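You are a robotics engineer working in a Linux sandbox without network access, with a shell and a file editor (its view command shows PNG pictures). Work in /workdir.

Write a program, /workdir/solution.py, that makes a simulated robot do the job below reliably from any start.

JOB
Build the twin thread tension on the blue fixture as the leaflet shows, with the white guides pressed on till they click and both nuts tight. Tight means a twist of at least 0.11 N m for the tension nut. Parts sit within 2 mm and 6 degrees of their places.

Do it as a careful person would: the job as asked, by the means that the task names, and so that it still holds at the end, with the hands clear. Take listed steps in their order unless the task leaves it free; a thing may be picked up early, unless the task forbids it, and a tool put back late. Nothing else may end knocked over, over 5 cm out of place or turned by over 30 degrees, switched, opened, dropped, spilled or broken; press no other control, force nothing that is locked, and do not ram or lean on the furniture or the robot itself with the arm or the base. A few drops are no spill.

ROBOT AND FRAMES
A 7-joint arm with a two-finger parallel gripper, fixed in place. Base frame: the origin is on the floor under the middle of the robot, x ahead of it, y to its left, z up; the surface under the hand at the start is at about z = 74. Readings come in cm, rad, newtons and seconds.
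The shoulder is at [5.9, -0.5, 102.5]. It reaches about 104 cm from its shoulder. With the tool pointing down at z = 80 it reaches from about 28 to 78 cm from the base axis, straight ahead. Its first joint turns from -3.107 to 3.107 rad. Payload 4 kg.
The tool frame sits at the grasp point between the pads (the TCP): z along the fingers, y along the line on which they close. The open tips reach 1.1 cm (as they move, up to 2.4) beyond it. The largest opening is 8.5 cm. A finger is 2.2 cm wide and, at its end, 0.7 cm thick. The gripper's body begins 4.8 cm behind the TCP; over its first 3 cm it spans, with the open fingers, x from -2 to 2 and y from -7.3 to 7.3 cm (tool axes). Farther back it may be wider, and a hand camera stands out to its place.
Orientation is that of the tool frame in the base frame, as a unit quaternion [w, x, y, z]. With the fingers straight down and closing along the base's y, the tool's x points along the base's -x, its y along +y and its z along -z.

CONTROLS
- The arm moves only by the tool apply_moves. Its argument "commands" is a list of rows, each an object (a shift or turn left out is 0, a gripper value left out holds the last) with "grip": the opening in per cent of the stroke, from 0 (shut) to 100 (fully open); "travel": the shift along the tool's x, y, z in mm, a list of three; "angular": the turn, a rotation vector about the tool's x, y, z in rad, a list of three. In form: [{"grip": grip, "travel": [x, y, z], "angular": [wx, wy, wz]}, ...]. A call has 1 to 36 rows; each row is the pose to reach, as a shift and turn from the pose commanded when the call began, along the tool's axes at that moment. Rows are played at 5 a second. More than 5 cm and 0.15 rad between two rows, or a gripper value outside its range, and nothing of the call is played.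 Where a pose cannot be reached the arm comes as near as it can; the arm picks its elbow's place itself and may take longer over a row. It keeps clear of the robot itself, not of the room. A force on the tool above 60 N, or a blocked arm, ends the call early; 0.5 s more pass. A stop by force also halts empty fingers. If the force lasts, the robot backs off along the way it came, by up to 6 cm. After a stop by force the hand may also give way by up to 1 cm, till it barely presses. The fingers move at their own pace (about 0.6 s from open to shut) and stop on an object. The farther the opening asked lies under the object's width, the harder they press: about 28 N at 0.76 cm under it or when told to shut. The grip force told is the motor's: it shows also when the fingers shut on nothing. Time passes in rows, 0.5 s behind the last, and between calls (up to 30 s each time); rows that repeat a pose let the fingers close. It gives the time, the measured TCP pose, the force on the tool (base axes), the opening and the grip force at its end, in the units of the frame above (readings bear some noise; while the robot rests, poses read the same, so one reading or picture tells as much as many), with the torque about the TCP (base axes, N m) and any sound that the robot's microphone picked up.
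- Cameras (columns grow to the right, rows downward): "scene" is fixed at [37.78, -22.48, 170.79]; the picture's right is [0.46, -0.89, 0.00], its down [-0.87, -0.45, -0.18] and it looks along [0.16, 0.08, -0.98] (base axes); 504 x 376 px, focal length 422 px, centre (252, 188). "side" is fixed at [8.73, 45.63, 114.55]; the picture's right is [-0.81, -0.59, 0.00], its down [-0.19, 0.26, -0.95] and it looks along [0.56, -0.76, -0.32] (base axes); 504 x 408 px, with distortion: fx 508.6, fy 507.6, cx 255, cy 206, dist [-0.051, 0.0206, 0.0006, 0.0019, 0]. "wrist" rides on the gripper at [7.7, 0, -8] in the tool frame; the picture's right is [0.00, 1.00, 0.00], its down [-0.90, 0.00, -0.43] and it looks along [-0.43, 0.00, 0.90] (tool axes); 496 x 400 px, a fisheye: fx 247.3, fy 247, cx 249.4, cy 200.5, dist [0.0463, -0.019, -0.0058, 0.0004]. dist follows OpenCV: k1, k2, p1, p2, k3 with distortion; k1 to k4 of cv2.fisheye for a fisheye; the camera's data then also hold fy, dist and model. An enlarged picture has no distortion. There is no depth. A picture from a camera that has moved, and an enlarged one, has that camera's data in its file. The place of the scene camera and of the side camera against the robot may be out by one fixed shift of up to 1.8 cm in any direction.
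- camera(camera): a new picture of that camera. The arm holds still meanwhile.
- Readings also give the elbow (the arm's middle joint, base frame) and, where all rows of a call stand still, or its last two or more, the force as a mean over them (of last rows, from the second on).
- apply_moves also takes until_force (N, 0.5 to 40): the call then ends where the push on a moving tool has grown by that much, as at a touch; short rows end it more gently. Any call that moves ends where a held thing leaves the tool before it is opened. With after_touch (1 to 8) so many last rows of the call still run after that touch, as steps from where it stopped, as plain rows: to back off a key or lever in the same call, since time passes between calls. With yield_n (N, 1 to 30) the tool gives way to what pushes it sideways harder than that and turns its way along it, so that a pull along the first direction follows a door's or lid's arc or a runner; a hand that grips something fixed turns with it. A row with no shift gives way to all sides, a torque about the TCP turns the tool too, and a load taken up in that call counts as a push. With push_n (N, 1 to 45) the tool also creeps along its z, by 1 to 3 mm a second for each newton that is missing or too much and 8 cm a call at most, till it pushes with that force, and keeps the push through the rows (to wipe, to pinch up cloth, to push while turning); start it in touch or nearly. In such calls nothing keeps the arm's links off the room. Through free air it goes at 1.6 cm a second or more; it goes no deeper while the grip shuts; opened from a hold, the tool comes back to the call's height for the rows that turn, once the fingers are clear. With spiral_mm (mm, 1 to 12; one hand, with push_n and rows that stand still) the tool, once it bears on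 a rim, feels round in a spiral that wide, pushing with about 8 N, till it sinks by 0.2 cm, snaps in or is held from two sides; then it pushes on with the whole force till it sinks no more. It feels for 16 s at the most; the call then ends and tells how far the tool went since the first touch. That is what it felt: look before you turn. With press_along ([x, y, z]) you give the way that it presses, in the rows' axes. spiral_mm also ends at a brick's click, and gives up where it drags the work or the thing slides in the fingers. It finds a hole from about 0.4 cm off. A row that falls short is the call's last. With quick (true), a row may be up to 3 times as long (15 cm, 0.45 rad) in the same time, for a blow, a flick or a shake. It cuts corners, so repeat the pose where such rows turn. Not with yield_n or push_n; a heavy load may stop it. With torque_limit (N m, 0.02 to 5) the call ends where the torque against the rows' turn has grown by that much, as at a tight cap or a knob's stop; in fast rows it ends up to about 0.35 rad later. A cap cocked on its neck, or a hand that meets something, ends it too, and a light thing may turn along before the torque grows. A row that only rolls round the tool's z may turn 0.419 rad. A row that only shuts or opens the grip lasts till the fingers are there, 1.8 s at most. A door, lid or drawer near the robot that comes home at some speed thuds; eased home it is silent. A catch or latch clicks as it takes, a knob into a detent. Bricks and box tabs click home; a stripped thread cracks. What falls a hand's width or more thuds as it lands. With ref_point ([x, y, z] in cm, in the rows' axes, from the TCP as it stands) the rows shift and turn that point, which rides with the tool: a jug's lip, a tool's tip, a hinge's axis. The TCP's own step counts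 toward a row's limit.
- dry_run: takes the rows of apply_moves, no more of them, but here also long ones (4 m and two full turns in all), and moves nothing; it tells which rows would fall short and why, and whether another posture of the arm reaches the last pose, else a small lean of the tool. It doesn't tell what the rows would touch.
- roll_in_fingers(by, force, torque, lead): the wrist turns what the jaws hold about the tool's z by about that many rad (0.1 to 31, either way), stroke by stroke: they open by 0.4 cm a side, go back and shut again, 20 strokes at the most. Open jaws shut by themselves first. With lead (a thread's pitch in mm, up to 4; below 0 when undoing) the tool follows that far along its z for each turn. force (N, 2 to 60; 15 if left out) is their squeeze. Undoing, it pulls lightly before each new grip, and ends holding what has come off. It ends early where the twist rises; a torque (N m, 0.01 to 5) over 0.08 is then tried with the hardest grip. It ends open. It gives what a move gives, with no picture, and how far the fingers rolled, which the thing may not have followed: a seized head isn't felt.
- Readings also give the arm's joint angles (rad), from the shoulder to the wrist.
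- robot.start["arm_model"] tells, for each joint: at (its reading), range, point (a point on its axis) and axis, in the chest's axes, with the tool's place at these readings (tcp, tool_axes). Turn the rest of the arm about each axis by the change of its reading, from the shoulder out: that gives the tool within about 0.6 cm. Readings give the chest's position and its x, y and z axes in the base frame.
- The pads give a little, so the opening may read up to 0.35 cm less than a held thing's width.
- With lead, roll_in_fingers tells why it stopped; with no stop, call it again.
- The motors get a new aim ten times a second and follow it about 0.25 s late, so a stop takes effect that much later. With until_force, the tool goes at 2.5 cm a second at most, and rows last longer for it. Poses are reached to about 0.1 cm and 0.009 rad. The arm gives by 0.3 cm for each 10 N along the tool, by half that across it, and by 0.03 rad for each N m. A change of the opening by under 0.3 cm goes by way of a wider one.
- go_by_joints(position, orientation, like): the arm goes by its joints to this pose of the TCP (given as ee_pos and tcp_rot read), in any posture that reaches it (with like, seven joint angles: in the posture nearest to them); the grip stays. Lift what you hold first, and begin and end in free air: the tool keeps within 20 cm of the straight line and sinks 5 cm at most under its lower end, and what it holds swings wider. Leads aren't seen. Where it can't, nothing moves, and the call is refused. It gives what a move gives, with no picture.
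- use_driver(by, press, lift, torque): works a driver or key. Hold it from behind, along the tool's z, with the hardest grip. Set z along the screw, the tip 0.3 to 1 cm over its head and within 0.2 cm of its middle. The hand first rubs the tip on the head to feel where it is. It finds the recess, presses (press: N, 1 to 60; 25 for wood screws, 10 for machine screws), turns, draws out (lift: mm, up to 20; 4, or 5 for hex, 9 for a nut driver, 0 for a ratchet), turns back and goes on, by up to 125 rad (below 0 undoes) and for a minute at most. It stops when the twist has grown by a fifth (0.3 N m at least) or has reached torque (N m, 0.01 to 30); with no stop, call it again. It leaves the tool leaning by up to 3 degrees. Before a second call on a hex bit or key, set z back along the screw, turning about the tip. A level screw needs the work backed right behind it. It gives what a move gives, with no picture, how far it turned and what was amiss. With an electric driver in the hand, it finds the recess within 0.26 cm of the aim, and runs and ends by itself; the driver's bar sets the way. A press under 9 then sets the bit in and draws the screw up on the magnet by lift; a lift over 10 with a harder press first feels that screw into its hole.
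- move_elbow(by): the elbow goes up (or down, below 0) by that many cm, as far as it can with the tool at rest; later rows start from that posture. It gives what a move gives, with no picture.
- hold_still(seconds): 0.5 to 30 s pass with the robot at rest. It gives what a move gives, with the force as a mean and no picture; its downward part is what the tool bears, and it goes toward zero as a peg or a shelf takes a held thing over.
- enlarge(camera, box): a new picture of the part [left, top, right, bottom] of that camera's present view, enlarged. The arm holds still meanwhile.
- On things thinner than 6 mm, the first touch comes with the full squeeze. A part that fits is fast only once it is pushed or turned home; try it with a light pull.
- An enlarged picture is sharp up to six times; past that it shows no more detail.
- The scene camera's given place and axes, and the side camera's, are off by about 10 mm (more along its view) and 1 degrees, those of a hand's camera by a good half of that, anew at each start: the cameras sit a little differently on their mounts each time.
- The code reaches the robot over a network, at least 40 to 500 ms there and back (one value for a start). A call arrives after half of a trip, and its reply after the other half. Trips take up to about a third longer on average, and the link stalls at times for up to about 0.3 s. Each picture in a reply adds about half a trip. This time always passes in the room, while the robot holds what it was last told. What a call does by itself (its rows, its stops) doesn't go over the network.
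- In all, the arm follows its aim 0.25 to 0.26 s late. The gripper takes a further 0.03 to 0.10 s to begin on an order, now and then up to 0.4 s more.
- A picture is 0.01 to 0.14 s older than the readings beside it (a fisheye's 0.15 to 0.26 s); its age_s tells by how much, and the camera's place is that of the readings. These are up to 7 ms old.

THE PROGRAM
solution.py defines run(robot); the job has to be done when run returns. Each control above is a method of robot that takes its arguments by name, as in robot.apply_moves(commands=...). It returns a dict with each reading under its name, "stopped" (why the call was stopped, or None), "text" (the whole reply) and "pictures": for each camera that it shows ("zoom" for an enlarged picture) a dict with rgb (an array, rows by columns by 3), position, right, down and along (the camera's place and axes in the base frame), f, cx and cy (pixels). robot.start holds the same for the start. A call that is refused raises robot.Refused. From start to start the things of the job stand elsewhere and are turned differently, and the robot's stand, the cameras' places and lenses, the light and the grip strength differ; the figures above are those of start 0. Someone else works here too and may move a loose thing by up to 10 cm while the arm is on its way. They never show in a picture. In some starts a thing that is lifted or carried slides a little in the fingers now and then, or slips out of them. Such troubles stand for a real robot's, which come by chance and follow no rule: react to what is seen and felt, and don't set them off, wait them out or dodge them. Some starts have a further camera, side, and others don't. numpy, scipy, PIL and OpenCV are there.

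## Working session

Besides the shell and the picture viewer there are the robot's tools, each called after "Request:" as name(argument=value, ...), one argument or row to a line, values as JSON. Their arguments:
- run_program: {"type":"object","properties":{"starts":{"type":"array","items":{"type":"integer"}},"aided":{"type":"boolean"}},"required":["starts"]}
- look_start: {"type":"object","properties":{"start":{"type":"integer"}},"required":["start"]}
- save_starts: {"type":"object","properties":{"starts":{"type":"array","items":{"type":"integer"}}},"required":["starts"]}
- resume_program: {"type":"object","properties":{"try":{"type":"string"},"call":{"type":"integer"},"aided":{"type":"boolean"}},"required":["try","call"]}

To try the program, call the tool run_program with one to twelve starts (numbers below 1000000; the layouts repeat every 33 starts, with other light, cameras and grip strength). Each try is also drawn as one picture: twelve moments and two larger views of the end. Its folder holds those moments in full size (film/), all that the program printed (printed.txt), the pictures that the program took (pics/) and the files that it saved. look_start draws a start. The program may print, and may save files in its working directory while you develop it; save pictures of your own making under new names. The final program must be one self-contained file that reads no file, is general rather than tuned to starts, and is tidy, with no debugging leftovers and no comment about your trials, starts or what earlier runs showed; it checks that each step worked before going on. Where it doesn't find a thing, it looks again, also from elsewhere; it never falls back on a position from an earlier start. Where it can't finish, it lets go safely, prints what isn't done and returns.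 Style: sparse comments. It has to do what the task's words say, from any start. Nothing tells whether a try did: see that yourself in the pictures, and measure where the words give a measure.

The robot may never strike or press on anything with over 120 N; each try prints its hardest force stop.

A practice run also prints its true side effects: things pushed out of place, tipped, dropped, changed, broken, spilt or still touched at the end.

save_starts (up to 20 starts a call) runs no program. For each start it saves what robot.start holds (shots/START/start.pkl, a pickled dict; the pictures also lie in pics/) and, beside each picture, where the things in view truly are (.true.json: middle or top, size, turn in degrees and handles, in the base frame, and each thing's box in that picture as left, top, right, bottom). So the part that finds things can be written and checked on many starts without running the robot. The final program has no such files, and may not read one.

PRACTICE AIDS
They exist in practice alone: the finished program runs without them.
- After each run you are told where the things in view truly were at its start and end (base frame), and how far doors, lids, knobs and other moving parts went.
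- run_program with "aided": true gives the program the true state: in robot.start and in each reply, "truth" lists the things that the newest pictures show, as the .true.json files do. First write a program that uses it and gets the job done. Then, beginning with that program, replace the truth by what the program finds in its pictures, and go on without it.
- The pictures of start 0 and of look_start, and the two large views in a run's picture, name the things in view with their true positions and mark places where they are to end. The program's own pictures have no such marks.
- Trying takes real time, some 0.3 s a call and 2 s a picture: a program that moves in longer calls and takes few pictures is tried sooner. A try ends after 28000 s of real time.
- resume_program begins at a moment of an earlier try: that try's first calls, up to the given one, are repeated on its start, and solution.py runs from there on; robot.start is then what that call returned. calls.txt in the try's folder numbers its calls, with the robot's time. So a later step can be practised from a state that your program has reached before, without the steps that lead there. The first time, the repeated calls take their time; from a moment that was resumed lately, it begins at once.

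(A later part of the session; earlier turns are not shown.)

Request:
run_program(
  starts=[39,40,41,42,43,44,66,67,68,69,70,71],
)

```text
start 39: the program ran to its end; ended at 1193 s after 437 calls; force stops 0; side effects: none; picture: runs/016_start39/film.png
truly, at the start (base frame, cm): felt washer middle [55.6, 14.2, 76.6], turned -87.0 degrees; felt washer middle [55.3, 19.8, 76.6], turned -87.0 degrees; tension disc middle [61.4, 8.9, 76.6], turned -87.0 degrees; tension disc middle [61.2, 14.5, 76.6], turned -87.0 degrees; tension disc middle [60.9, 20.0, 76.6], turned -87.0 degrees; tension disc middle [55.8, 8.6, 76.6], turned -87.0 degrees; spring cup middle [57.3, -40.8, 76.6], turned -73.0 degrees; spring cup middle [55.6, -35.5, 76.6], turned -73.0 degrees; tension spring middle [64.3, -44.5, 77.1], turned -73.0 degrees; tension spring middle [62.7, -39.2, 77.1], turned -73.0 degrees; stop washer middle [61.0, -33.8, 76.5], turned -73.0 degrees; stop washer middle [59.0, -46.2, 76.5], turned -73.0 degrees; thread guide middle [54.9, -20.6, 74.9], turned 130.0 degrees; thread guide middle [66.6, -17.9, 74.9], turned -92.0 degrees; thread guide middle [74.2, -4.4, 74.9], turned -136.0 degrees; tension nut middle [68.0, -37.5, 77.1], turned -73.0 degrees
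truly, at the end (base frame, cm): felt washer middle [62.2, -18.1, 77.6], turned -121.0 degrees; felt washer middle [62.2, -11.9, 77.6], turned -125.0 degrees; tension disc middle [62.2, -18.1, 77.9], turned -114.0 degrees; tension disc middle [62.2, -18.1, 78.2], turned -121.0 degrees; tension disc middle [62.2, -11.9, 78.2], turned -123.0 degrees; tension disc middle [62.2, -11.9, 77.9], turned -106.0 degrees; spring cup middle [62.2, -12.0, 78.6], turned -47.0 degrees; spring cup middle [62.2, -18.1, 78.6], turned -59.0 degrees; tension spring middle [62.2, -11.9, 79.5], turned -51.0 degrees; tension spring middle [62.2, -18.1, 79.5], turned -69.0 degrees; thread guide middle [59.4, -21.2, 78.3], turned 132.0 degrees; thread guide middle [59.4, -15.0, 78.3], turned -83.0 degrees; thread guide middle [59.4, -8.8, 78.3], turned -152.0 degrees; tension nut middle [62.2, -11.9, 81.2], turned -64.0 degrees; tension nut middle [62.2, -18.1, 81.2], turned -75.0 degrees; leaflet middle [90.4, -7.5, 87.3], turned -82.0 degrees
The twin thread tension is built: the guides have clicked and both nuts are tight.

start 40: the program ran to its end; ended at 1061 s after 454 calls; force stops 0; side effects: none; picture: runs/016_start40/film.png
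truly, at the start (base frame, cm): felt washer middle [53.1, 5.0, 76.6], turned -112.0 degrees; felt washer middle [55.2, 10.2, 76.6], turned -112.0 degrees; tension disc middle [56.1, -2.3, 76.6], turned -112.0 degrees; tension disc middle [58.2, 2.9, 76.6], turned -112.0 degrees; tension disc middle [60.4, 8.1, 76.6], turned -112.0 degrees; tension disc middle [51.0, -0.2, 76.6], turned -112.0 degrees; spring cup middle [49.7, -45.1, 76.6], turned -79.0 degrees; spring cup middle [48.7, -39.6, 76.6], turned -79.0 degrees; tension spring middle [56.3, -49.5, 77.1], turned -79.0 degrees; tension spring middle [55.2, -44.0, 77.1], turned -79.0 degrees; stop washer middle [54.2, -38.5, 76.5], turned -79.0 degrees; stop washer middle [50.8, -50.6, 76.5], turned -79.0 degrees; thread guide middle [57.0, 17.2, 74.9], turned 127.0 degrees; thread guide middle [60.5, -8.4, 74.9], turned 22.0 degrees; thread guide middle [74.6, -17.6, 74.9], turned -140.0 degrees; tension nut middle [60.7, -43.0, 77.1], turned -79.0 degrees
truly, at the end (base frame, cm): felt washer middle [57.2, -23.1, 77.6], turned -146.0 degrees; felt washer middle [57.2, -16.9, 77.6], turned -140.0 degrees; tension disc middle [57.2, -23.1, 77.9], turned -138.0 degrees; tension disc middle [57.2, -23.1, 78.2], turned -146.0 degrees; tension disc middle [57.2, -16.9, 78.2], turned -139.0 degrees; tension disc middle [57.2, -16.9, 77.9], turned -133.0 degrees; spring cup middle [57.2, -16.9, 78.6], turned -53.0 degrees; spring cup middle [57.2, -23.1, 78.6], turned -65.0 degrees; tension spring middle [57.2, -16.9, 79.5], turned -55.0 degrees; tension spring middle [57.2, -23.1, 79.5], turned -67.0 degrees; stop washer middle [57.2, -23.1, 80.4], turned -67.0 degrees; stop washer middle [57.2, -16.9, 80.4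], turned -49.0 degrees; thread guide middle [54.4, -20.0, 78.3], turned 85.0 degrees; thread guide middle [54.4, -13.8, 78.3], turned 20.0 degrees; thread guide middle [54.4, -26.2, 78.3], turned -154.0 degrees; tension nut middle [57.2, -16.9, 81.2], turned -71.0 degrees
The twin thread tension is built: the guides have clicked and both nuts are tight.

start 41: the program ran to its end; ended at 1074 s after 433 calls; force stops 0; side effects: none; picture: runs/016_start41/film.png
truly, at the start (base frame, cm): felt washer middle [55.0, 30.0, 76.6], turned -96.0 degrees; felt washer middle [55.5, 35.6, 76.6], turned -96.0 degrees; tension disc middle [60.0, 23.9, 76.6], turned -96.0 degrees; tension disc middle [60.5, 29.5, 76.6], turned -96.0 degrees; tension disc middle [61.1, 35.0, 76.6], turned -96.0 degrees; tension disc middle [54.4, 24.5, 76.6], turned -96.0 degrees; spring cup middle [56.2, -29.7, 76.6], turned -88.0 degrees; spring cup middle [56.0, -24.1, 76.6], turned -88.0 degrees; tension spring middle [62.0, -35.0, 77.1], turned -88.0 degrees; tension spring middle [61.8, -29.4, 77.1], turned -88.0 degrees; stop washer middle [61.6, -23.9, 76.5], turned -88.0 degrees; stop washer middle [56.4, -35.3, 76.5], turned -88.0 degrees; thread guide middle [49.2, -9.6, 74.9], turned -96.0 degrees; thread guide middle [67.5, -6.3, 74.9], turned 8.0 degrees; thread guide middle [72.6, 12.2, 74.9], turned -119.0 degrees; tension nut middle [67.4, -29.2, 77.1], turned -88.0 degrees
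truly, at the end (base frame, cm): felt washer middle [57.2, -3.1, 77.6], turned -132.0 degrees; felt washer middle [57.2, 3.1, 77.6], turned -127.0 degrees; tension disc middle [57.2, -3.1, 77.9], turned -123.0 degrees; tension disc middle [57.2, -3.1, 78.2], turned -133.0 degrees; tension disc middle [57.2, 3.1, 78.2], turned -127.0 degrees; tension disc middle [57.2, 3.1, 77.9], turned -125.0 degrees; spring cup middle [57.2, 3.1, 78.6], turned -55.0 degrees; spring cup middle [57.2, -3.1, 78.6], turned -62.0 degrees; tension spring middle [57.2, 3.1, 79.5], turned -55.0 degrees; tension spring middle [57.2, -3.1, 79.5], turned -63.0 degrees; stop washer middle [57.2, -3.1, 80.4], turned -63.0 degrees; stop washer middle [57.2, 3.0, 80.4], turned -51.0 degrees; thread guide middle [54.4, -6.2, 78.3], turned -98.0 degrees; thread guide middle [54.4, 0.0, 78.3], turned 13.0 degrees; thread guide middle [54.4, 6.2, 78.3], turned -122.0 degrees; tension nut middle [57.2, 3.1, 81.2], turned -75.0 degrees
The twin thread tension is built: the guides have clicked and both nuts are tight.

start 42: the program ran to its end; ended at 1102 s after 412 calls; force stops 0; side effects: none; picture: runs/016_start42/film.png
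truly, at the start (base frame, cm): felt washer middle [58.9, 19.4, 76.6], turned -88.0 degrees; felt washer middle [58.7, 25.0, 76.6], turned -88.0 degrees; tension disc middle [64.7, 14.0, 76.6], turned -88.0 degrees; tension disc middle [64.5, 19.6, 76.6], turned -88.0 degrees; tension disc middle [64.3, 25.2, 76.6], turned -88.0 degrees; tension disc middle [59.1, 13.8, 76.6], turned -88.0 degrees; spring cup middle [49.1, -26.0, 76.6], turned -118.0 degrees; spring cup middle [51.7, -21.1, 76.6], turned -118.0 degrees; tension spring middle [51.4, -33.6, 77.1], turned -118.0 degrees; tension spring middle [54.0, -28.6, 77.1], turned -118.0 degrees; stop washer middle [56.6, -23.7, 76.5], turned -118.0 degrees; stop washer middle [46.5, -31.0, 76.5], turned -118.0 degrees; thread guide middle [76.2, 27.9, 74.9], turned -110.0 degrees; thread guide middle [64.9, -2.6, 74.9], turned -36.0 degrees; thread guide middle [53.0, 12.0, 74.9], turned 120.0 degrees; tension nut middle [59.0, -31.2, 77.1], turned -118.0 degrees
truly, at the end (base frame, cm): felt washer middle [57.2, -8.1, 77.6], turned -116.0 degrees; felt washer middle [57.2, -1.9, 77.6], turned -115.0 degrees; tension disc middle [57.2, -1.9, 77.9], turned -100.0 degrees; tension disc middle [57.2, -8.1, 78.2], turned -110.0 degrees; tension disc middle [57.2, -1.9, 78.2], turned -113.0 degrees; tension disc middle [57.2, -8.1, 77.9], turned -106.0 degrees; spring cup middle [57.2, -1.9, 78.6], turned -92.0 degrees; spring cup middle [57.2, -8.1, 78.6], turned -103.0 degrees; tension spring middle [57.2, -1.9, 79.5], turned -83.0 degrees; tension spring middle [57.2, -8.1, 79.5], turned -101.0 degrees; stop washer middle [57.2, -8.1, 80.4], turned -102.0 degrees; stop washer middle [57.2, -1.9, 80.4],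 turned -97.0 degrees; thread guide middle [54.4, 1.2, 78.3], turned -131.0 degrees; thread guide middle [54.4, -11.2, 78.3], turned -48.0 degrees; thread guide middle [54.4, -5.0, 78.3], turned 99.0 degrees; tension nut middle [57.2, -1.9, 81.2], turned -106.0 degrees
The twin thread tension is built: the guides have clicked and both nuts are tight.

start 43: the program ran to its end; ended at 1090 s after 424 calls; force stops 0; side effects: none; picture: runs/016_start43/film.png
truly, at the start (base frame, cm): felt washer middle [49.8, 16.0, 76.6], turned -77.0 degrees; felt washer middle [48.5, 21.5, 76.6], turned -77.0 degrees; tension disc middle [56.5, 11.8, 76.6], turned -77.0 degrees; tension disc middle [55.2, 17.3, 76.6], turned -77.0 degrees; tension disc middle [54.0, 22.7, 76.6], turned -77.0 degrees; tension disc middle [51.0, 10.6, 76.6], turned -77.0 degrees; spring cup middle [53.6, -31.1, 76.6], turned -112.0 degrees; spring cup middle [55.7, -26.0, 76.6], turned -112.0 degrees; tension spring middle [56.6, -38.4, 77.1], turned -112.0 degrees; tension spring middle [58.7, -33.3, 77.1], turned -112.0 degrees; stop washer middle [60.9, -28.1, 76.5], turned -112.0 degrees; stop washer middle [51.4, -36.3, 76.5], turned -112.0 degrees; thread guide middle [50.6, 1.3, 74.9], turned -85.0 degrees; thread guide middle [63.6, 1.1, 74.9], turned -30.0 degrees; thread guide middle [75.1, 9.7, 74.9], turned 8.0 degrees; tension nut middle [63.9, -35.4, 77.1], turned -112.0 degrees
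truly, at the end (base frame, cm): felt washer middle [57.2, -13.1, 77.6], turned -109.0 degrees; felt washer middle [57.2, -6.9, 77.6], turned -110.0 degrees; tension disc middle [57.2, -6.9, 77.9], turned -102.0 degrees; tension disc middle [57.2, -13.1, 78.2], turned -107.0 degrees; tension disc middle [57.2, -6.9, 78.2], turned -102.0 degrees; tension disc middle [57.2, -13.1, 77.9], turned -111.0 degrees; spring cup middle [57.2, -6.9, 78.6], turned -88.0 degrees; spring cup middle [57.2, -13.1, 78.6], turned -108.0 degrees; tension spring middle [57.2, -6.9, 79.5], turned -65.0 degrees; tension spring middle [57.2, -13.1, 79.5], turned -98.0 degrees; stop washer middle [57.2, -13.1, 80.4], turned -103.0 degrees; stop washer middle [57.2, -6.9, 80.4], turned -82.0 degrees; thread guide middle [54.4, -16.2, 78.3], turned -107.0 degrees; thread guide middle [54.4, -10.0, 78.3], turned -44.0 degrees; thread guide middle [54.4, -3.8, 78.3], turned -5.0 degrees; tension nut middle [57.2, -6.9, 81.2], turned -88.0 degrees
The twin thread tension is built: the guides have clicked and both nuts are tight.

start 44: the program ran to its end; ended at 1118 s after 452 calls; force stops 0; side effects: none; picture: runs/016_start44/film.png
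truly, at the start (base frame, cm): felt washer middle [49.3, 13.5, 76.6], turned -83.0 degrees; felt washer middle [48.6, 19.0, 76.6], turned -83.0 degrees; tension disc middle [55.6, 8.6, 76.6], turned -83.0 degrees; tension disc middle [54.9, 14.2, 76.6], turned -83.0 degrees; tension disc middle [54.1, 19.7, 76.6], turned -83.0 degrees; tension disc middle [50.0, 7.9, 76.6], turned -83.0 degrees; spring cup middle [54.3, -39.4, 76.6], turned -116.0 degrees; spring cup middle [56.7, -34.3, 76.6], turned -116.0 degrees; tension spring middle [56.8, -46.9, 77.1], turned -116.0 degrees; tension spring middle [59.3, -41.8, 77.1], turned -116.0 degrees; stop washer middle [61.8, -36.8, 76.5], turned -116.0 degrees; stop washer middle [51.8, -44.4, 76.5], turned -116.0 degrees; thread guide middle [51.1, -7.2, 74.9], turned 78.0 degrees; thread guide middle [61.4, 21.3, 76.3], turned 85.0 degrees; thread guide middle [66.4, -16.3, 74.9], turned 95.0 degrees; tension nut middle [64.3, -44.3, 77.1], turned -116.0 degrees
truly, at the end (base frame, cm): felt washer middle [57.2, -18.1, 77.6], turned -119.0 degrees; felt washer middle [57.2, -11.9, 77.6], turned -122.0 degrees; tension disc middle [57.2, -18.1, 77.9], turned -104.0 degrees; tension disc middle [57.2, -18.1, 78.2], turned -118.0 degrees; tension disc middle [57.2, -11.9, 78.2], turned -119.0 degrees; tension disc middle [57.2, -11.9, 77.9], turned -100.0 degrees; spring cup middle [57.2, -11.9, 78.6], turned -97.0 degrees; spring cup middle [57.2, -18.1, 78.6], turned -105.0 degrees; tension spring middle [57.2, -11.9, 79.5], turned -93.0 degrees; tension spring middle [57.2, -18.1, 79.5], turned -103.0 degrees; stop washer middle [57.2, -18.1, 80.4], turned -104.0 degrees; stop washer middle [57.2, -11.9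, 80.4], turned -87.0 degrees; thread guide middle [54.4, -21.2, 78.3], turned 74.0 degrees; thread guide middle [54.4, -15.0, 78.3], turned 47.0 degrees; thread guide middle [54.4, -8.8, 78.3], turned 104.0 degrees; tension nut middle [57.2, -11.9, 81.2], turned -103.0 degrees
The twin thread tension is built: the guides have clicked and both nuts are tight.

start 66: the program ran to its end; ended at 1151 s after 464 calls; force stops 0; side effects: none; picture: runs/016_start66/film.png
truly, at the start (base frame, cm): felt washer middle [59.5, 6.7, 76.6], turned -104.0 degrees; felt washer middle [60.8, 12.1, 76.6], turned -104.0 degrees; tension disc middle [63.6, -0.1, 76.6], turned -104.0 degrees; tension disc middle [64.9, 5.4, 76.6], turned -104.0 degrees; tension disc middle [66.2, 10.8, 76.6], turned -104.0 degrees; tension disc middle [58.2, 1.2, 76.6], turned -104.0 degrees; spring cup middle [52.9, -38.9, 76.6], turned -109.0 degrees; spring cup middle [54.8, -33.6, 76.6], turned -109.0 degrees; tension spring middle [56.4, -46.1, 77.1], turned -109.0 degrees; tension spring middle [58.2, -40.8, 77.1], turned -109.0 degrees; stop washer middle [60.1, -35.5, 76.5], turned -109.0 degrees; stop washer middle [51.1, -44.2, 76.5], turned -109.0 degrees; thread guide middle [49.0, 6.6, 74.9], turned -50.0 degrees; thread guide middle [49.6, 0.3, 74.9], turned -4.0 degrees; thread guide middle [67.3, -16.5, 74.9], turned -156.0 degrees; tension nut middle [63.5, -42.6, 77.1], turned -109.0 degrees
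truly, at the end (base frame, cm): felt washer middle [57.2, -18.1, 77.6], turned -130.0 degrees; felt washer middle [57.2, -11.9, 77.6], turned -130.0 degrees; tension disc middle [57.2, -18.2, 77.9], turned -120.0 degrees; tension disc middle [57.2, -18.2, 78.2], turned -120.0 degrees; tension disc middle [57.2, -11.9, 78.2], turned -127.0 degrees; tension disc middle [57.2, -11.9, 77.9], turned -108.0 degrees; spring cup middle [57.2, -11.9, 78.6], turned -77.0 degrees; spring cup middle [57.2, -18.1, 78.6], turned -97.0 degrees; tension spring middle [57.2, -11.9, 79.5], turned -76.0 degrees; tension spring middle [57.2, -18.1, 79.5], turned -89.0 degrees; stop washer middle [57.2, -18.1, 80.4], turned -96.0 degrees; stop washer middle [57.1, -11.9, 80.4], turned -74.0 degrees; thread guide middle [54.4, -15.0, 78.3], turned -85.0 degrees; thread guide middle [54.4, -8.8, 78.3], turned -28.0 degrees; thread guide middle [54.4, -21.2, 78.3], turned -164.0 degrees; tension nut middle [57.2, -11.9, 81.2], turned -108.0 degrees
The twin thread tension is built: the guides have clicked and both nuts are tight.

start 67: the program ran to its end; ended at 1015 s after 431 calls; force stops 0; side effects: none; picture: runs/016_start67/film.png
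truly, at the start (base frame, cm): felt washer middle [54.2, 11.8, 76.6], turned -107.0 degrees; felt washer middle [55.9, 17.2, 76.6], turned -107.0 degrees; tension disc middle [57.9, 4.8, 76.6], turned -107.0 degrees; tension disc middle [59.6, 10.2, 76.6], turned -107.0 degrees; tension disc middle [61.2, 15.5, 76.6], turned -107.0 degrees; tension disc middle [52.6, 6.5, 76.6], turned -107.0 degrees; spring cup middle [58.7, -35.5, 76.6], turned -110.0 degrees; spring cup middle [60.6, -30.3, 76.6], turned -110.0 degrees; tension spring middle [62.0, -42.7, 77.1], turned -110.0 degrees; tension spring middle [63.9, -37.5, 77.1], turned -110.0 degrees; stop washer middle [65.9, -32.2, 76.5], turned -110.0 degrees; stop washer middle [56.7, -40.8, 76.5], turned -110.0 degrees; thread guide middle [66.0, -10.5, 74.9], turned 126.0 degrees; thread guide middle [67.0, -15.9, 74.9], turned -104.0 degrees; thread guide middle [59.8, 23.9, 74.9], turned 123.0 degrees; tension nut middle [69.2, -39.4, 77.1], turned -110.0 degrees
truly, at the end (base frame, cm): felt washer middle [57.2, -13.1, 77.6], turned -135.0 degrees; felt washer middle [57.2, -6.9, 77.6], turned -137.0 degrees; tension disc middle [57.2, -13.1, 77.9], turned -127.0 degrees; tension disc middle [57.2, -13.1, 78.2], turned -135.0 degrees; tension disc middle [57.2, -6.9, 78.2], turned -135.0 degrees; tension disc middle [57.2, -6.9, 77.9], turned -123.0 degrees; spring cup middle [57.2, -6.9, 78.6], turned -62.0 degrees; spring cup middle [57.2, -13.1, 78.6], turned -99.0 degrees; tension spring middle [57.2, -6.9, 79.5], turned -75.0 degrees; tension spring middle [57.2, -13.1, 79.5], turned -93.0 degrees; stop washer middle [57.2, -6.9, 80.4], turned -78.0 degrees; thread guide middle [54.4, -10.0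, 78.3], turned 125.0 degrees; thread guide middle [54.4, -16.2, 78.3], turned -109.0 degrees; thread guide middle [54.4, -3.8, 78.3], turned 95.0 degrees; tension nut middle [57.2, -6.9, 81.2], turned -96.0 degrees; tension nut middle [57.2, -13.1, 81.2], turned -114.0 degrees
The twin thread tension is built: the guides have clicked and both nuts are tight.

start 68: the program ran to its end; ended at 1064 s after 429 calls; force stops 0; side effects: none; picture: runs/016_start68/film.png
truly, at the start (base frame, cm): felt washer middle [56.7, 14.0, 76.6], turned -96.0 degrees; felt washer middle [57.3, 19.6, 76.6], turned -96.0 degrees; tension disc middle [61.6, 7.8, 76.6], turned -96.0 degrees; tension disc middle [62.2, 13.4, 76.6], turned -96.0 degrees; tension disc middle [62.8, 19.0, 76.6], turned -96.0 degrees; tension disc middle [56.1, 8.4, 76.6], turned -96.0 degrees; spring cup middle [56.3, -32.4, 76.6], turned -119.0 degrees; spring cup middle [59.0, -27.5, 76.6], turned -119.0 degrees; tension spring middle [58.5, -40.0, 77.1], turned -119.0 degrees; tension spring middle [61.2, -35.1, 77.1], turned -119.0 degrees; stop washer middle [63.9, -30.2, 76.5], turned -119.0 degrees; stop washer middle [53.6, -37.3, 76.5], turned -119.0 degrees; thread guide middle [84.1, 16.2, 74.9], turned 73.0 degrees; thread guide middle [62.7, 26.5, 74.9], turned -5.0 degrees; thread guide middle [79.8, 5.0, 74.9], turned -126.0 degrees; tension nut middle [66.1, -37.8, 77.1], turned -119.0 degrees
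truly, at the end (base frame, cm): felt washer middle [62.2, -13.1, 77.6], turned -125.0 degrees; felt washer middle [62.2, -6.9, 77.6], turned -122.0 degrees; tension disc middle [62.2, -13.2, 77.9], turned -117.0 degrees; tension disc middle [62.2, -13.1, 78.2], turned -120.0 degrees; tension disc middle [62.2, -6.9, 78.2], turned -123.0 degrees; tension disc middle [62.2, -6.9, 77.9], turned -109.0 degrees; spring cup middle [62.2, -6.9, 78.6], turned -95.0 degrees; spring cup middle [62.2, -13.1, 78.6], turned -111.0 degrees; tension spring middle [62.2, -6.9, 79.5], turned -87.0 degrees; tension spring middle [62.2, -13.1, 79.5], turned -104.0 degrees; stop washer middle [62.3, -6.9, 80.4], turned -90.0 degrees; thread guide middle [59.4, -10.0, 78.3], turned 42.0 degrees; thread guide middle [59.4, -3.8, 78.3], turned -35.0 degrees; thread guide middle [59.4, -16.2, 78.3], turned -148.0 degrees; tension nut middle [62.2, -6.9, 81.2], turned -112.0 degrees; tension nut middle [62.2, -13.1, 81.2], turned -113.0 degrees
The twin thread tension is built: the guides have clicked and both nuts are tight.

start 69: the program ran to its end; ended at 1064 s after 441 calls; force stops 0; side effects: none; picture: runs/016_start69/film.png
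truly, at the start (base frame, cm): felt washer middle [60.9, 2.7, 76.6], turned -89.0 degrees; felt washer middle [60.9, 8.3, 76.6], turned -89.0 degrees; tension disc middle [66.6, -2.9, 76.6], turned -89.0 degrees; tension disc middle [66.5, 2.7, 76.6], turned -89.0 degrees; tension disc middle [66.5, 8.3, 76.6], turned -89.0 degrees; tension disc middle [61.0, -2.9, 76.6], turned -89.0 degrees; spring cup middle [45.8, -45.1, 76.6], turned -93.0 degrees; spring cup middle [46.2, -39.5, 76.6], turned -93.0 degrees; tension spring middle [51.1, -51.1, 77.1], turned -93.0 degrees; tension spring middle [51.4, -45.5, 77.1], turned -93.0 degrees; stop washer middle [51.8, -39.9, 76.5], turned -93.0 degrees; stop washer middle [45.5, -50.7, 76.5], turned -93.0 degrees; thread guide middle [50.7, 12.7, 74.9], turned 160.0 degrees; thread guide middle [65.4, -19.5, 74.9], turned -165.0 degrees; thread guide middle [49.4, 5.1, 74.9], turned -171.0 degrees; tension nut middle [57.0, -45.8, 77.1], turned -93.0 degrees
truly, at the end (base frame, cm): felt washer middle [57.2, -23.1, 77.6], turned -119.0 degrees; felt washer middle [57.2, -16.9, 77.6], turned -114.0 degrees; tension disc middle [57.2, -16.9, 77.9], turned -108.0 degrees; tension disc middle [57.2, -23.1, 78.2], turned -120.0 degrees; tension disc middle [57.2, -16.9, 78.2], turned -113.0 degrees; tension disc middle [57.2, -23.1, 77.9], turned -117.0 degrees; spring cup middle [57.2, -16.9, 78.6], turned -64.0 degrees; spring cup middle [57.2, -23.1, 78.6], turned -76.0 degrees; tension spring middle [57.2, -16.9, 79.5], turned -77.0 degrees; tension spring middle [57.2, -23.1, 79.5], turned -74.0 degrees; stop washer middle [57.2, -23.1, 80.4], turned -79.0 degrees; stop washer middle [57.1, -16.9, 80.4],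 turned -60.0 degrees; thread guide middle [54.4, -13.8, 78.3], turned 127.0 degrees; thread guide middle [54.4, -26.2, 78.3], turned -174.0 degrees; thread guide middle [54.4, -20.0, 78.3], turned 159.0 degrees; tension nut middle [57.2, -16.9, 81.2], turned -84.0 degrees
The twin thread tension is built: the guides have clicked and both nuts are tight.

start 70: the program ran to its end; ended at 1079 s after 442 calls; force stops 0; side effects: none; picture: runs/016_start70/film.png
truly, at the start (base frame, cm): felt washer middle [59.8, 22.6, 76.6], turned -88.0 degrees; felt washer middle [59.6, 28.2, 76.6], turned -88.0 degrees; tension disc middle [65.5, 17.1, 76.6], turned -88.0 degrees; tension disc middle [65.4, 22.7, 76.6], turned -88.0 degrees; tension disc middle [65.2, 28.3, 76.6], turned -88.0 degrees; tension disc middle [59.9, 17.0, 76.6], turned -88.0 degrees; spring cup middle [55.9, -32.9, 76.6], turned -63.0 degrees; spring cup middle [53.3, -27.9, 76.6], turned -63.0 degrees; tension spring middle [63.4, -35.4, 77.1], turned -63.0 degrees; tension spring middle [60.8, -30.4, 77.1], turned -63.0 degrees; stop washer middle [58.3, -25.4, 76.5], turned -63.0 degrees; stop washer middle [58.4, -37.9, 76.5], turned -63.0 degrees; thread guide middle [49.3, 18.4, 74.9], turned 127.0 degrees; thread guide middle [52.7, 5.5, 74.9], turned 92.0 degrees; thread guide middle [74.7, 22.5, 74.9], turned -173.0 degrees; tension nut middle [65.8, -27.8, 77.1], turned -63.0 degrees
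truly, at the end (base frame, cm): felt washer middle [57.2, -8.1, 77.6], turned -120.0 degrees; felt washer middle [57.2, -1.9, 77.6], turned -122.0 degrees; tension disc middle [57.2, -1.9, 77.9], turned -97.0 degrees; tension disc middle [57.2, -8.1, 78.2], turned -119.0 degrees; tension disc middle [57.2, -1.9, 78.2], turned -117.0 degrees; tension disc middle [57.2, -8.1, 77.9], turned -115.0 degrees; spring cup middle [57.2, -1.9, 78.6], turned -30.0 degrees; spring cup middle [57.2, -8.1, 78.6], turned -38.0 degrees; tension spring middle [57.2, -1.9, 79.5], turned -24.0 degrees; tension spring middle [57.2, -8.1, 79.5], turned -52.0 degrees; stop washer middle [57.2, -8.1, 80.4], turned -44.0 degrees; stop washer middle [57.2, -1.9, 80.4], turned -27.0 degrees; thread guide middle [54.4, -5.0, 78.3], turned 98.0 degrees; thread guide middle [54.4, -11.2, 78.3], turned 133.0 degrees; thread guide middle [54.4, 1.2, 78.3], turned 162.0 degrees; tension nut middle [57.2, -1.9, 81.2], turned -54.0 degrees
The twin thread tension is built: the guides have clicked and both nuts are tight.

start 71: the program ran to its end; ended at 1049 s after 427 calls; force stops 0; side effects: none; picture: runs/016_start71/film.png
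truly, at the start (base frame, cm): felt washer middle [58.7, 14.0, 76.6], turned -90.0 degrees; felt washer middle [58.7, 19.6, 76.6], turned -90.0 degrees; tension disc middle [64.3, 8.4, 76.6], turned -90.0 degrees; tension disc middle [64.3, 14.0, 76.6], turned -90.0 degrees; tension disc middle [64.3, 19.6, 76.6], turned -90.0 degrees; tension disc middle [58.7, 8.4, 76.6], turned -90.0 degrees; spring cup middle [56.4, -39.1, 76.6], turned -75.0 degrees; spring cup middle [55.0, -33.7, 76.6], turned -75.0 degrees; tension spring middle [63.3, -43.1, 77.1], turned -75.0 degrees; tension spring middle [61.8, -37.7, 77.1], turned -75.0 degrees; stop washer middle [60.4, -32.3, 76.5], turned -75.0 degrees; stop washer middle [57.8, -44.5, 76.5], turned -75.0 degrees; thread guide middle [60.3, 2.6, 74.9], turned -51.0 degrees; thread guide middle [56.7, 26.1, 74.9], turned 25.0 degrees; thread guide middle [69.6, 0.8, 74.9], turned -5.0 degrees; tension nut middle [67.2, -36.3, 77.1], turned -75.0 degrees
truly, at the end (base frame, cm): felt washer middle [57.2, -13.1, 77.6], turned -120.0 degrees; felt washer middle [57.2, -6.9, 77.6], turned -129.0 degrees; tension disc middle [57.2, -6.9, 77.9], turned -104.0 degrees; tension disc middle [57.2, -13.1, 78.2], turned -118.0 degrees; tension disc middle [57.2, -6.9, 78.2], turned -118.0 degrees; tension disc middle [57.2, -13.1, 77.9], turned -112.0 degrees; spring cup middle [57.2, -6.9, 78.6], turned -51.0 degrees; spring cup middle [57.2, -13.1, 78.6], turned -63.0 degrees; tension spring middle [57.2, -6.9, 79.5], turned -48.0 degrees; tension spring middle [57.2, -13.1, 79.5], turned -55.0 degrees; stop washer middle [57.2, -13.1, 80.4], turned -63.0 degrees; stop washer middle [57.1, -6.9, 80.4], turned -43.0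 degrees; thread guide middle [54.4, -16.2, 78.3], turned -91.0 degrees; thread guide middle [54.4, -3.8, 78.3], turned -5.0 degrees; thread guide middle [54.4, -10.0, 78.3], turned -17.0 degrees; tension nut middle [57.2, -6.9, 81.2], turned -66.0 degrees
The twin thread tension is built: the guides have clicked and both nuts are tight.
```

```bash
cd /workdir && ls && ls runs && wc -l src/* && python3 summ.py runs/016_* | cut -c1-220 | head -250
```

```text
build.sh
dbg.py
e_leaf.py
e_nut.py
exp.py
lib0.py
mont.py
pics
runs
shots
solution.py
src
start0
summ.py
t1.py
t10.py
t11.py
t12.py
t13.py
t14.py
t15.py
t16.py
t17.py
t18.py
t19.py
t2.py
t20.py
t21.py
t22.py
t23.py
t3.py
t4.py
t5.py
t6.py
t7.py
t8.py
t9.py
tl.py
tmp
002_start0
003_start0
004_start0
005_start0
006_start0
007_start0
008_start0
009_start11
009_start2
009_start5
009_start9
010_start0
010_start1
010_start10
010_start11
010_start2
010_start3
010_start4
010_start5
010_start6
010_start7
010_start8
010_start9
011_start0
011_start1
011_start2
011_start3
011_start4
011_start5
012_start10
012_start11
012_start33
012_start34
012_start35
012_start36
012_start37
012_start38
012_start6
012_start7
012_start8
012_start9
013_start0
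014_start0
015_start0
015_start3
015_start5
016_start39
016_start40
016_start41
016_start42
016_start43
016_start44
016_start66
016_start67
016_start68
016_start69
016_start70
016_start71
  119 src/10_view.py
   13 src/15_const.py
   46 src/16_parts.py
  141 src/20_arm.py
   90 src/30_find.py
  114 src/32_outline.py
   86 src/35_calib.py
  122 src/40_bench.py
  163 src/50_scout.py
  228 src/60_job.py
 1122 total
== runs/016_start39  436 1189.2 1f 1 1 1f 1f 1f 1 1 1 1f 1 1 1f 1f 1f 1f 1f | nuts 16.2 15.7 5.62! 0.03! 16.2 15.7 5.60! 0.03! | unwinds 3
    109  188.9 pick <guide [74.27 -4.38 74.  ] > () -> False None w 2.28
    115  196.3 measure <guide [74.21 -4.43 74.  ] > [74.21 -4.43 86.  ] # 2.27 -> False 
    115  196.3 pick <guide [74.21 -4.43 74.  ] > (grasp(yaw 0.34 lean -0.00 [0.   0.   2.84] 2.27)) -> False None w 4.98
    120  204.2 search guide [74.21 -4.43 74.  ] -> None 
== runs/016_start40  453 1058.2 1f 1 1f 1 1 1 1 1f 1 1f 1 1 1 1 1f 1 1f | nuts 16.4 15.5 6.30! 0.01! 16.4 15.7 5.18! 0.03! | unwinds 3
     59   75.0 pick <guide [60.5  -8.31 74.01] > () -> False None w 2.28
     65   81.9 measure <guide [60.47 -8.31 74.01] > [60.29 -8.72 86.01] # 2.27 -> False 
     65   81.9 pick <guide [60.47 -8.31 74.01] > (grasp(yaw 1.16 lean -0.00 [-0.45  0.    2.84] 2.27)) -> False None w 5.0
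    119  164.6 search guide [ 54.44 -13.77  78.18] -> None 
== runs/016_start41  432 1071.0 1f 1f 1 1f 1 1 1 1 1 1 1 1 1 1 1f 1f 1f | nuts 17.9 16.5 3.15! 0.01! 17.9 16.5 2.49! 0.03! | unwinds 3
== runs/016_start42  411 1098.4 1f 1 1f 1f 1 1 1 1 1 1 1 1f 1f 1f 1 1f 1f | nuts 17.9 16.5 2.49! 0.03! 17.9 16.5 2.49! 0.03! | unwinds 3
   HELD  107  175.1 measure_held  -> 0.55 <guide [ 0.3  -0.03  2.75] [-0.24 -0.   -0.97]> was [0.14, 0.0, 2.75]
== runs/016_start43  423 1086.9 1 1f 1 1f 1f 1 1 1 1 1 1 1 1f 1 1f 1f 1f | nuts 17.9 16.5 2.46! 0.01! 17.9 16.5 2.49! 0.03! | unwinds 3
== runs/016_start44  451 1114.9 1f 1 1 1 1f 1 1 1f 1 1 1 1f 1 1 1 1f 1f | nuts 16.4 15.7 5.60! 0.01! 16.4 15.7 5.16! 0.03! | unwinds 3
     58   81.1 pick <guide [ 66.4  -16.28  74.02] > () -> False None w 2.28
     64   87.3 measure <guide [ 66.34 -16.26  74.02] > [ 66.34 -16.26  86.02] # 2.27 -> False 
     64   87.3 pick <guide [ 66.34 -16.26  74.02] > (grasp(yaw 0.14 lean -0.00 [0.   0.   2.84] 2.27)) -> False None w 5.02
   HELD   78  114.0 measure_held  -> 0.50 <guide [0.05 0.03 3.31] [-0.47 -0.   -0.88]> was [0.02, -0.0, 3.31]
    118  180.0 search guide [54.36 -8.76 78.19] -> None 
   HELD  171  271.2 measure_held  -> 0.56 <felt washer [-0.04  0.    1.96] > was [0.02, -0.0, 1.96]
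== runs/016_start66  463 1147.6 1 1 1 1 1 1 1 1 1f 1 1 1f 1f 1f 1f 1f 1f | nuts 17.9 16.4 3.36! 0.03! 17.9 16.5 3.36! 0.03! | unwinds 3
     84  127.3 pick <guide [49.59  0.24 74.07] > () -> False None w 2.26
     90  133.7 measure <guide [49.62  0.24 74.07] > [49.62  0.24 86.07] # 2.27 -> False 
     90  133.7 pick <guide [49.62  0.24 74.07] > (grasp(yaw -0.38 lean -0.00 [0.   0.   2.84] 2.27)) -> False None w 5.01
    120  181.9 search guide [54.46 -8.85 78.24] -> None 
== runs/016_start67  430 1012.9 1 1f 1 1 1f 1 1 1 1 1 1f 1 1f 1 1 1f 1f | nuts 17.9 16.5 3.15! 0.01! 17.9 16.5 3.15! 0.03! | unwinds 3
== runs/016_start68  428 1060.8 1 1 1f 1 1 1f 1 1 1 1 1f 1 1 1 1 1f 1f | nuts 17.9 16.4 3.19! 0.03! 17.9 16.4 3.36! 0.01! | unwinds 3
== runs/016_start69  440 1060.8 1f 1 1f 1f 1f 1 1 1f 1 1f 1f 1 1 1f 1f 1f 1f | nuts 17.9 16.4 3.15! 0.0! 17.9 16.4 3.36! 0.03! | unwinds 3
    369  575.0 search stop washer [ 57.24 -16.86  81.58] -> None 
== runs/016_start70  441 1076.7 1 1 1 1 1 1f 2f 1f 1 1f 1f 1 1 1 1 1f 1 | nuts 17.9 16.5 3.36! 0.03! 17.9 16.5 3.15! 0.01! | unwinds 3
== runs/016_start71  426 1046.6 1 1 1f 1 1 1 2f 1 1 1 1 1 1f 1 1f 1f 1f | nuts 16.4 15.7 5.16! 0.03! 16.4 15.7 5.16! 0.01! | unwinds 3
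```

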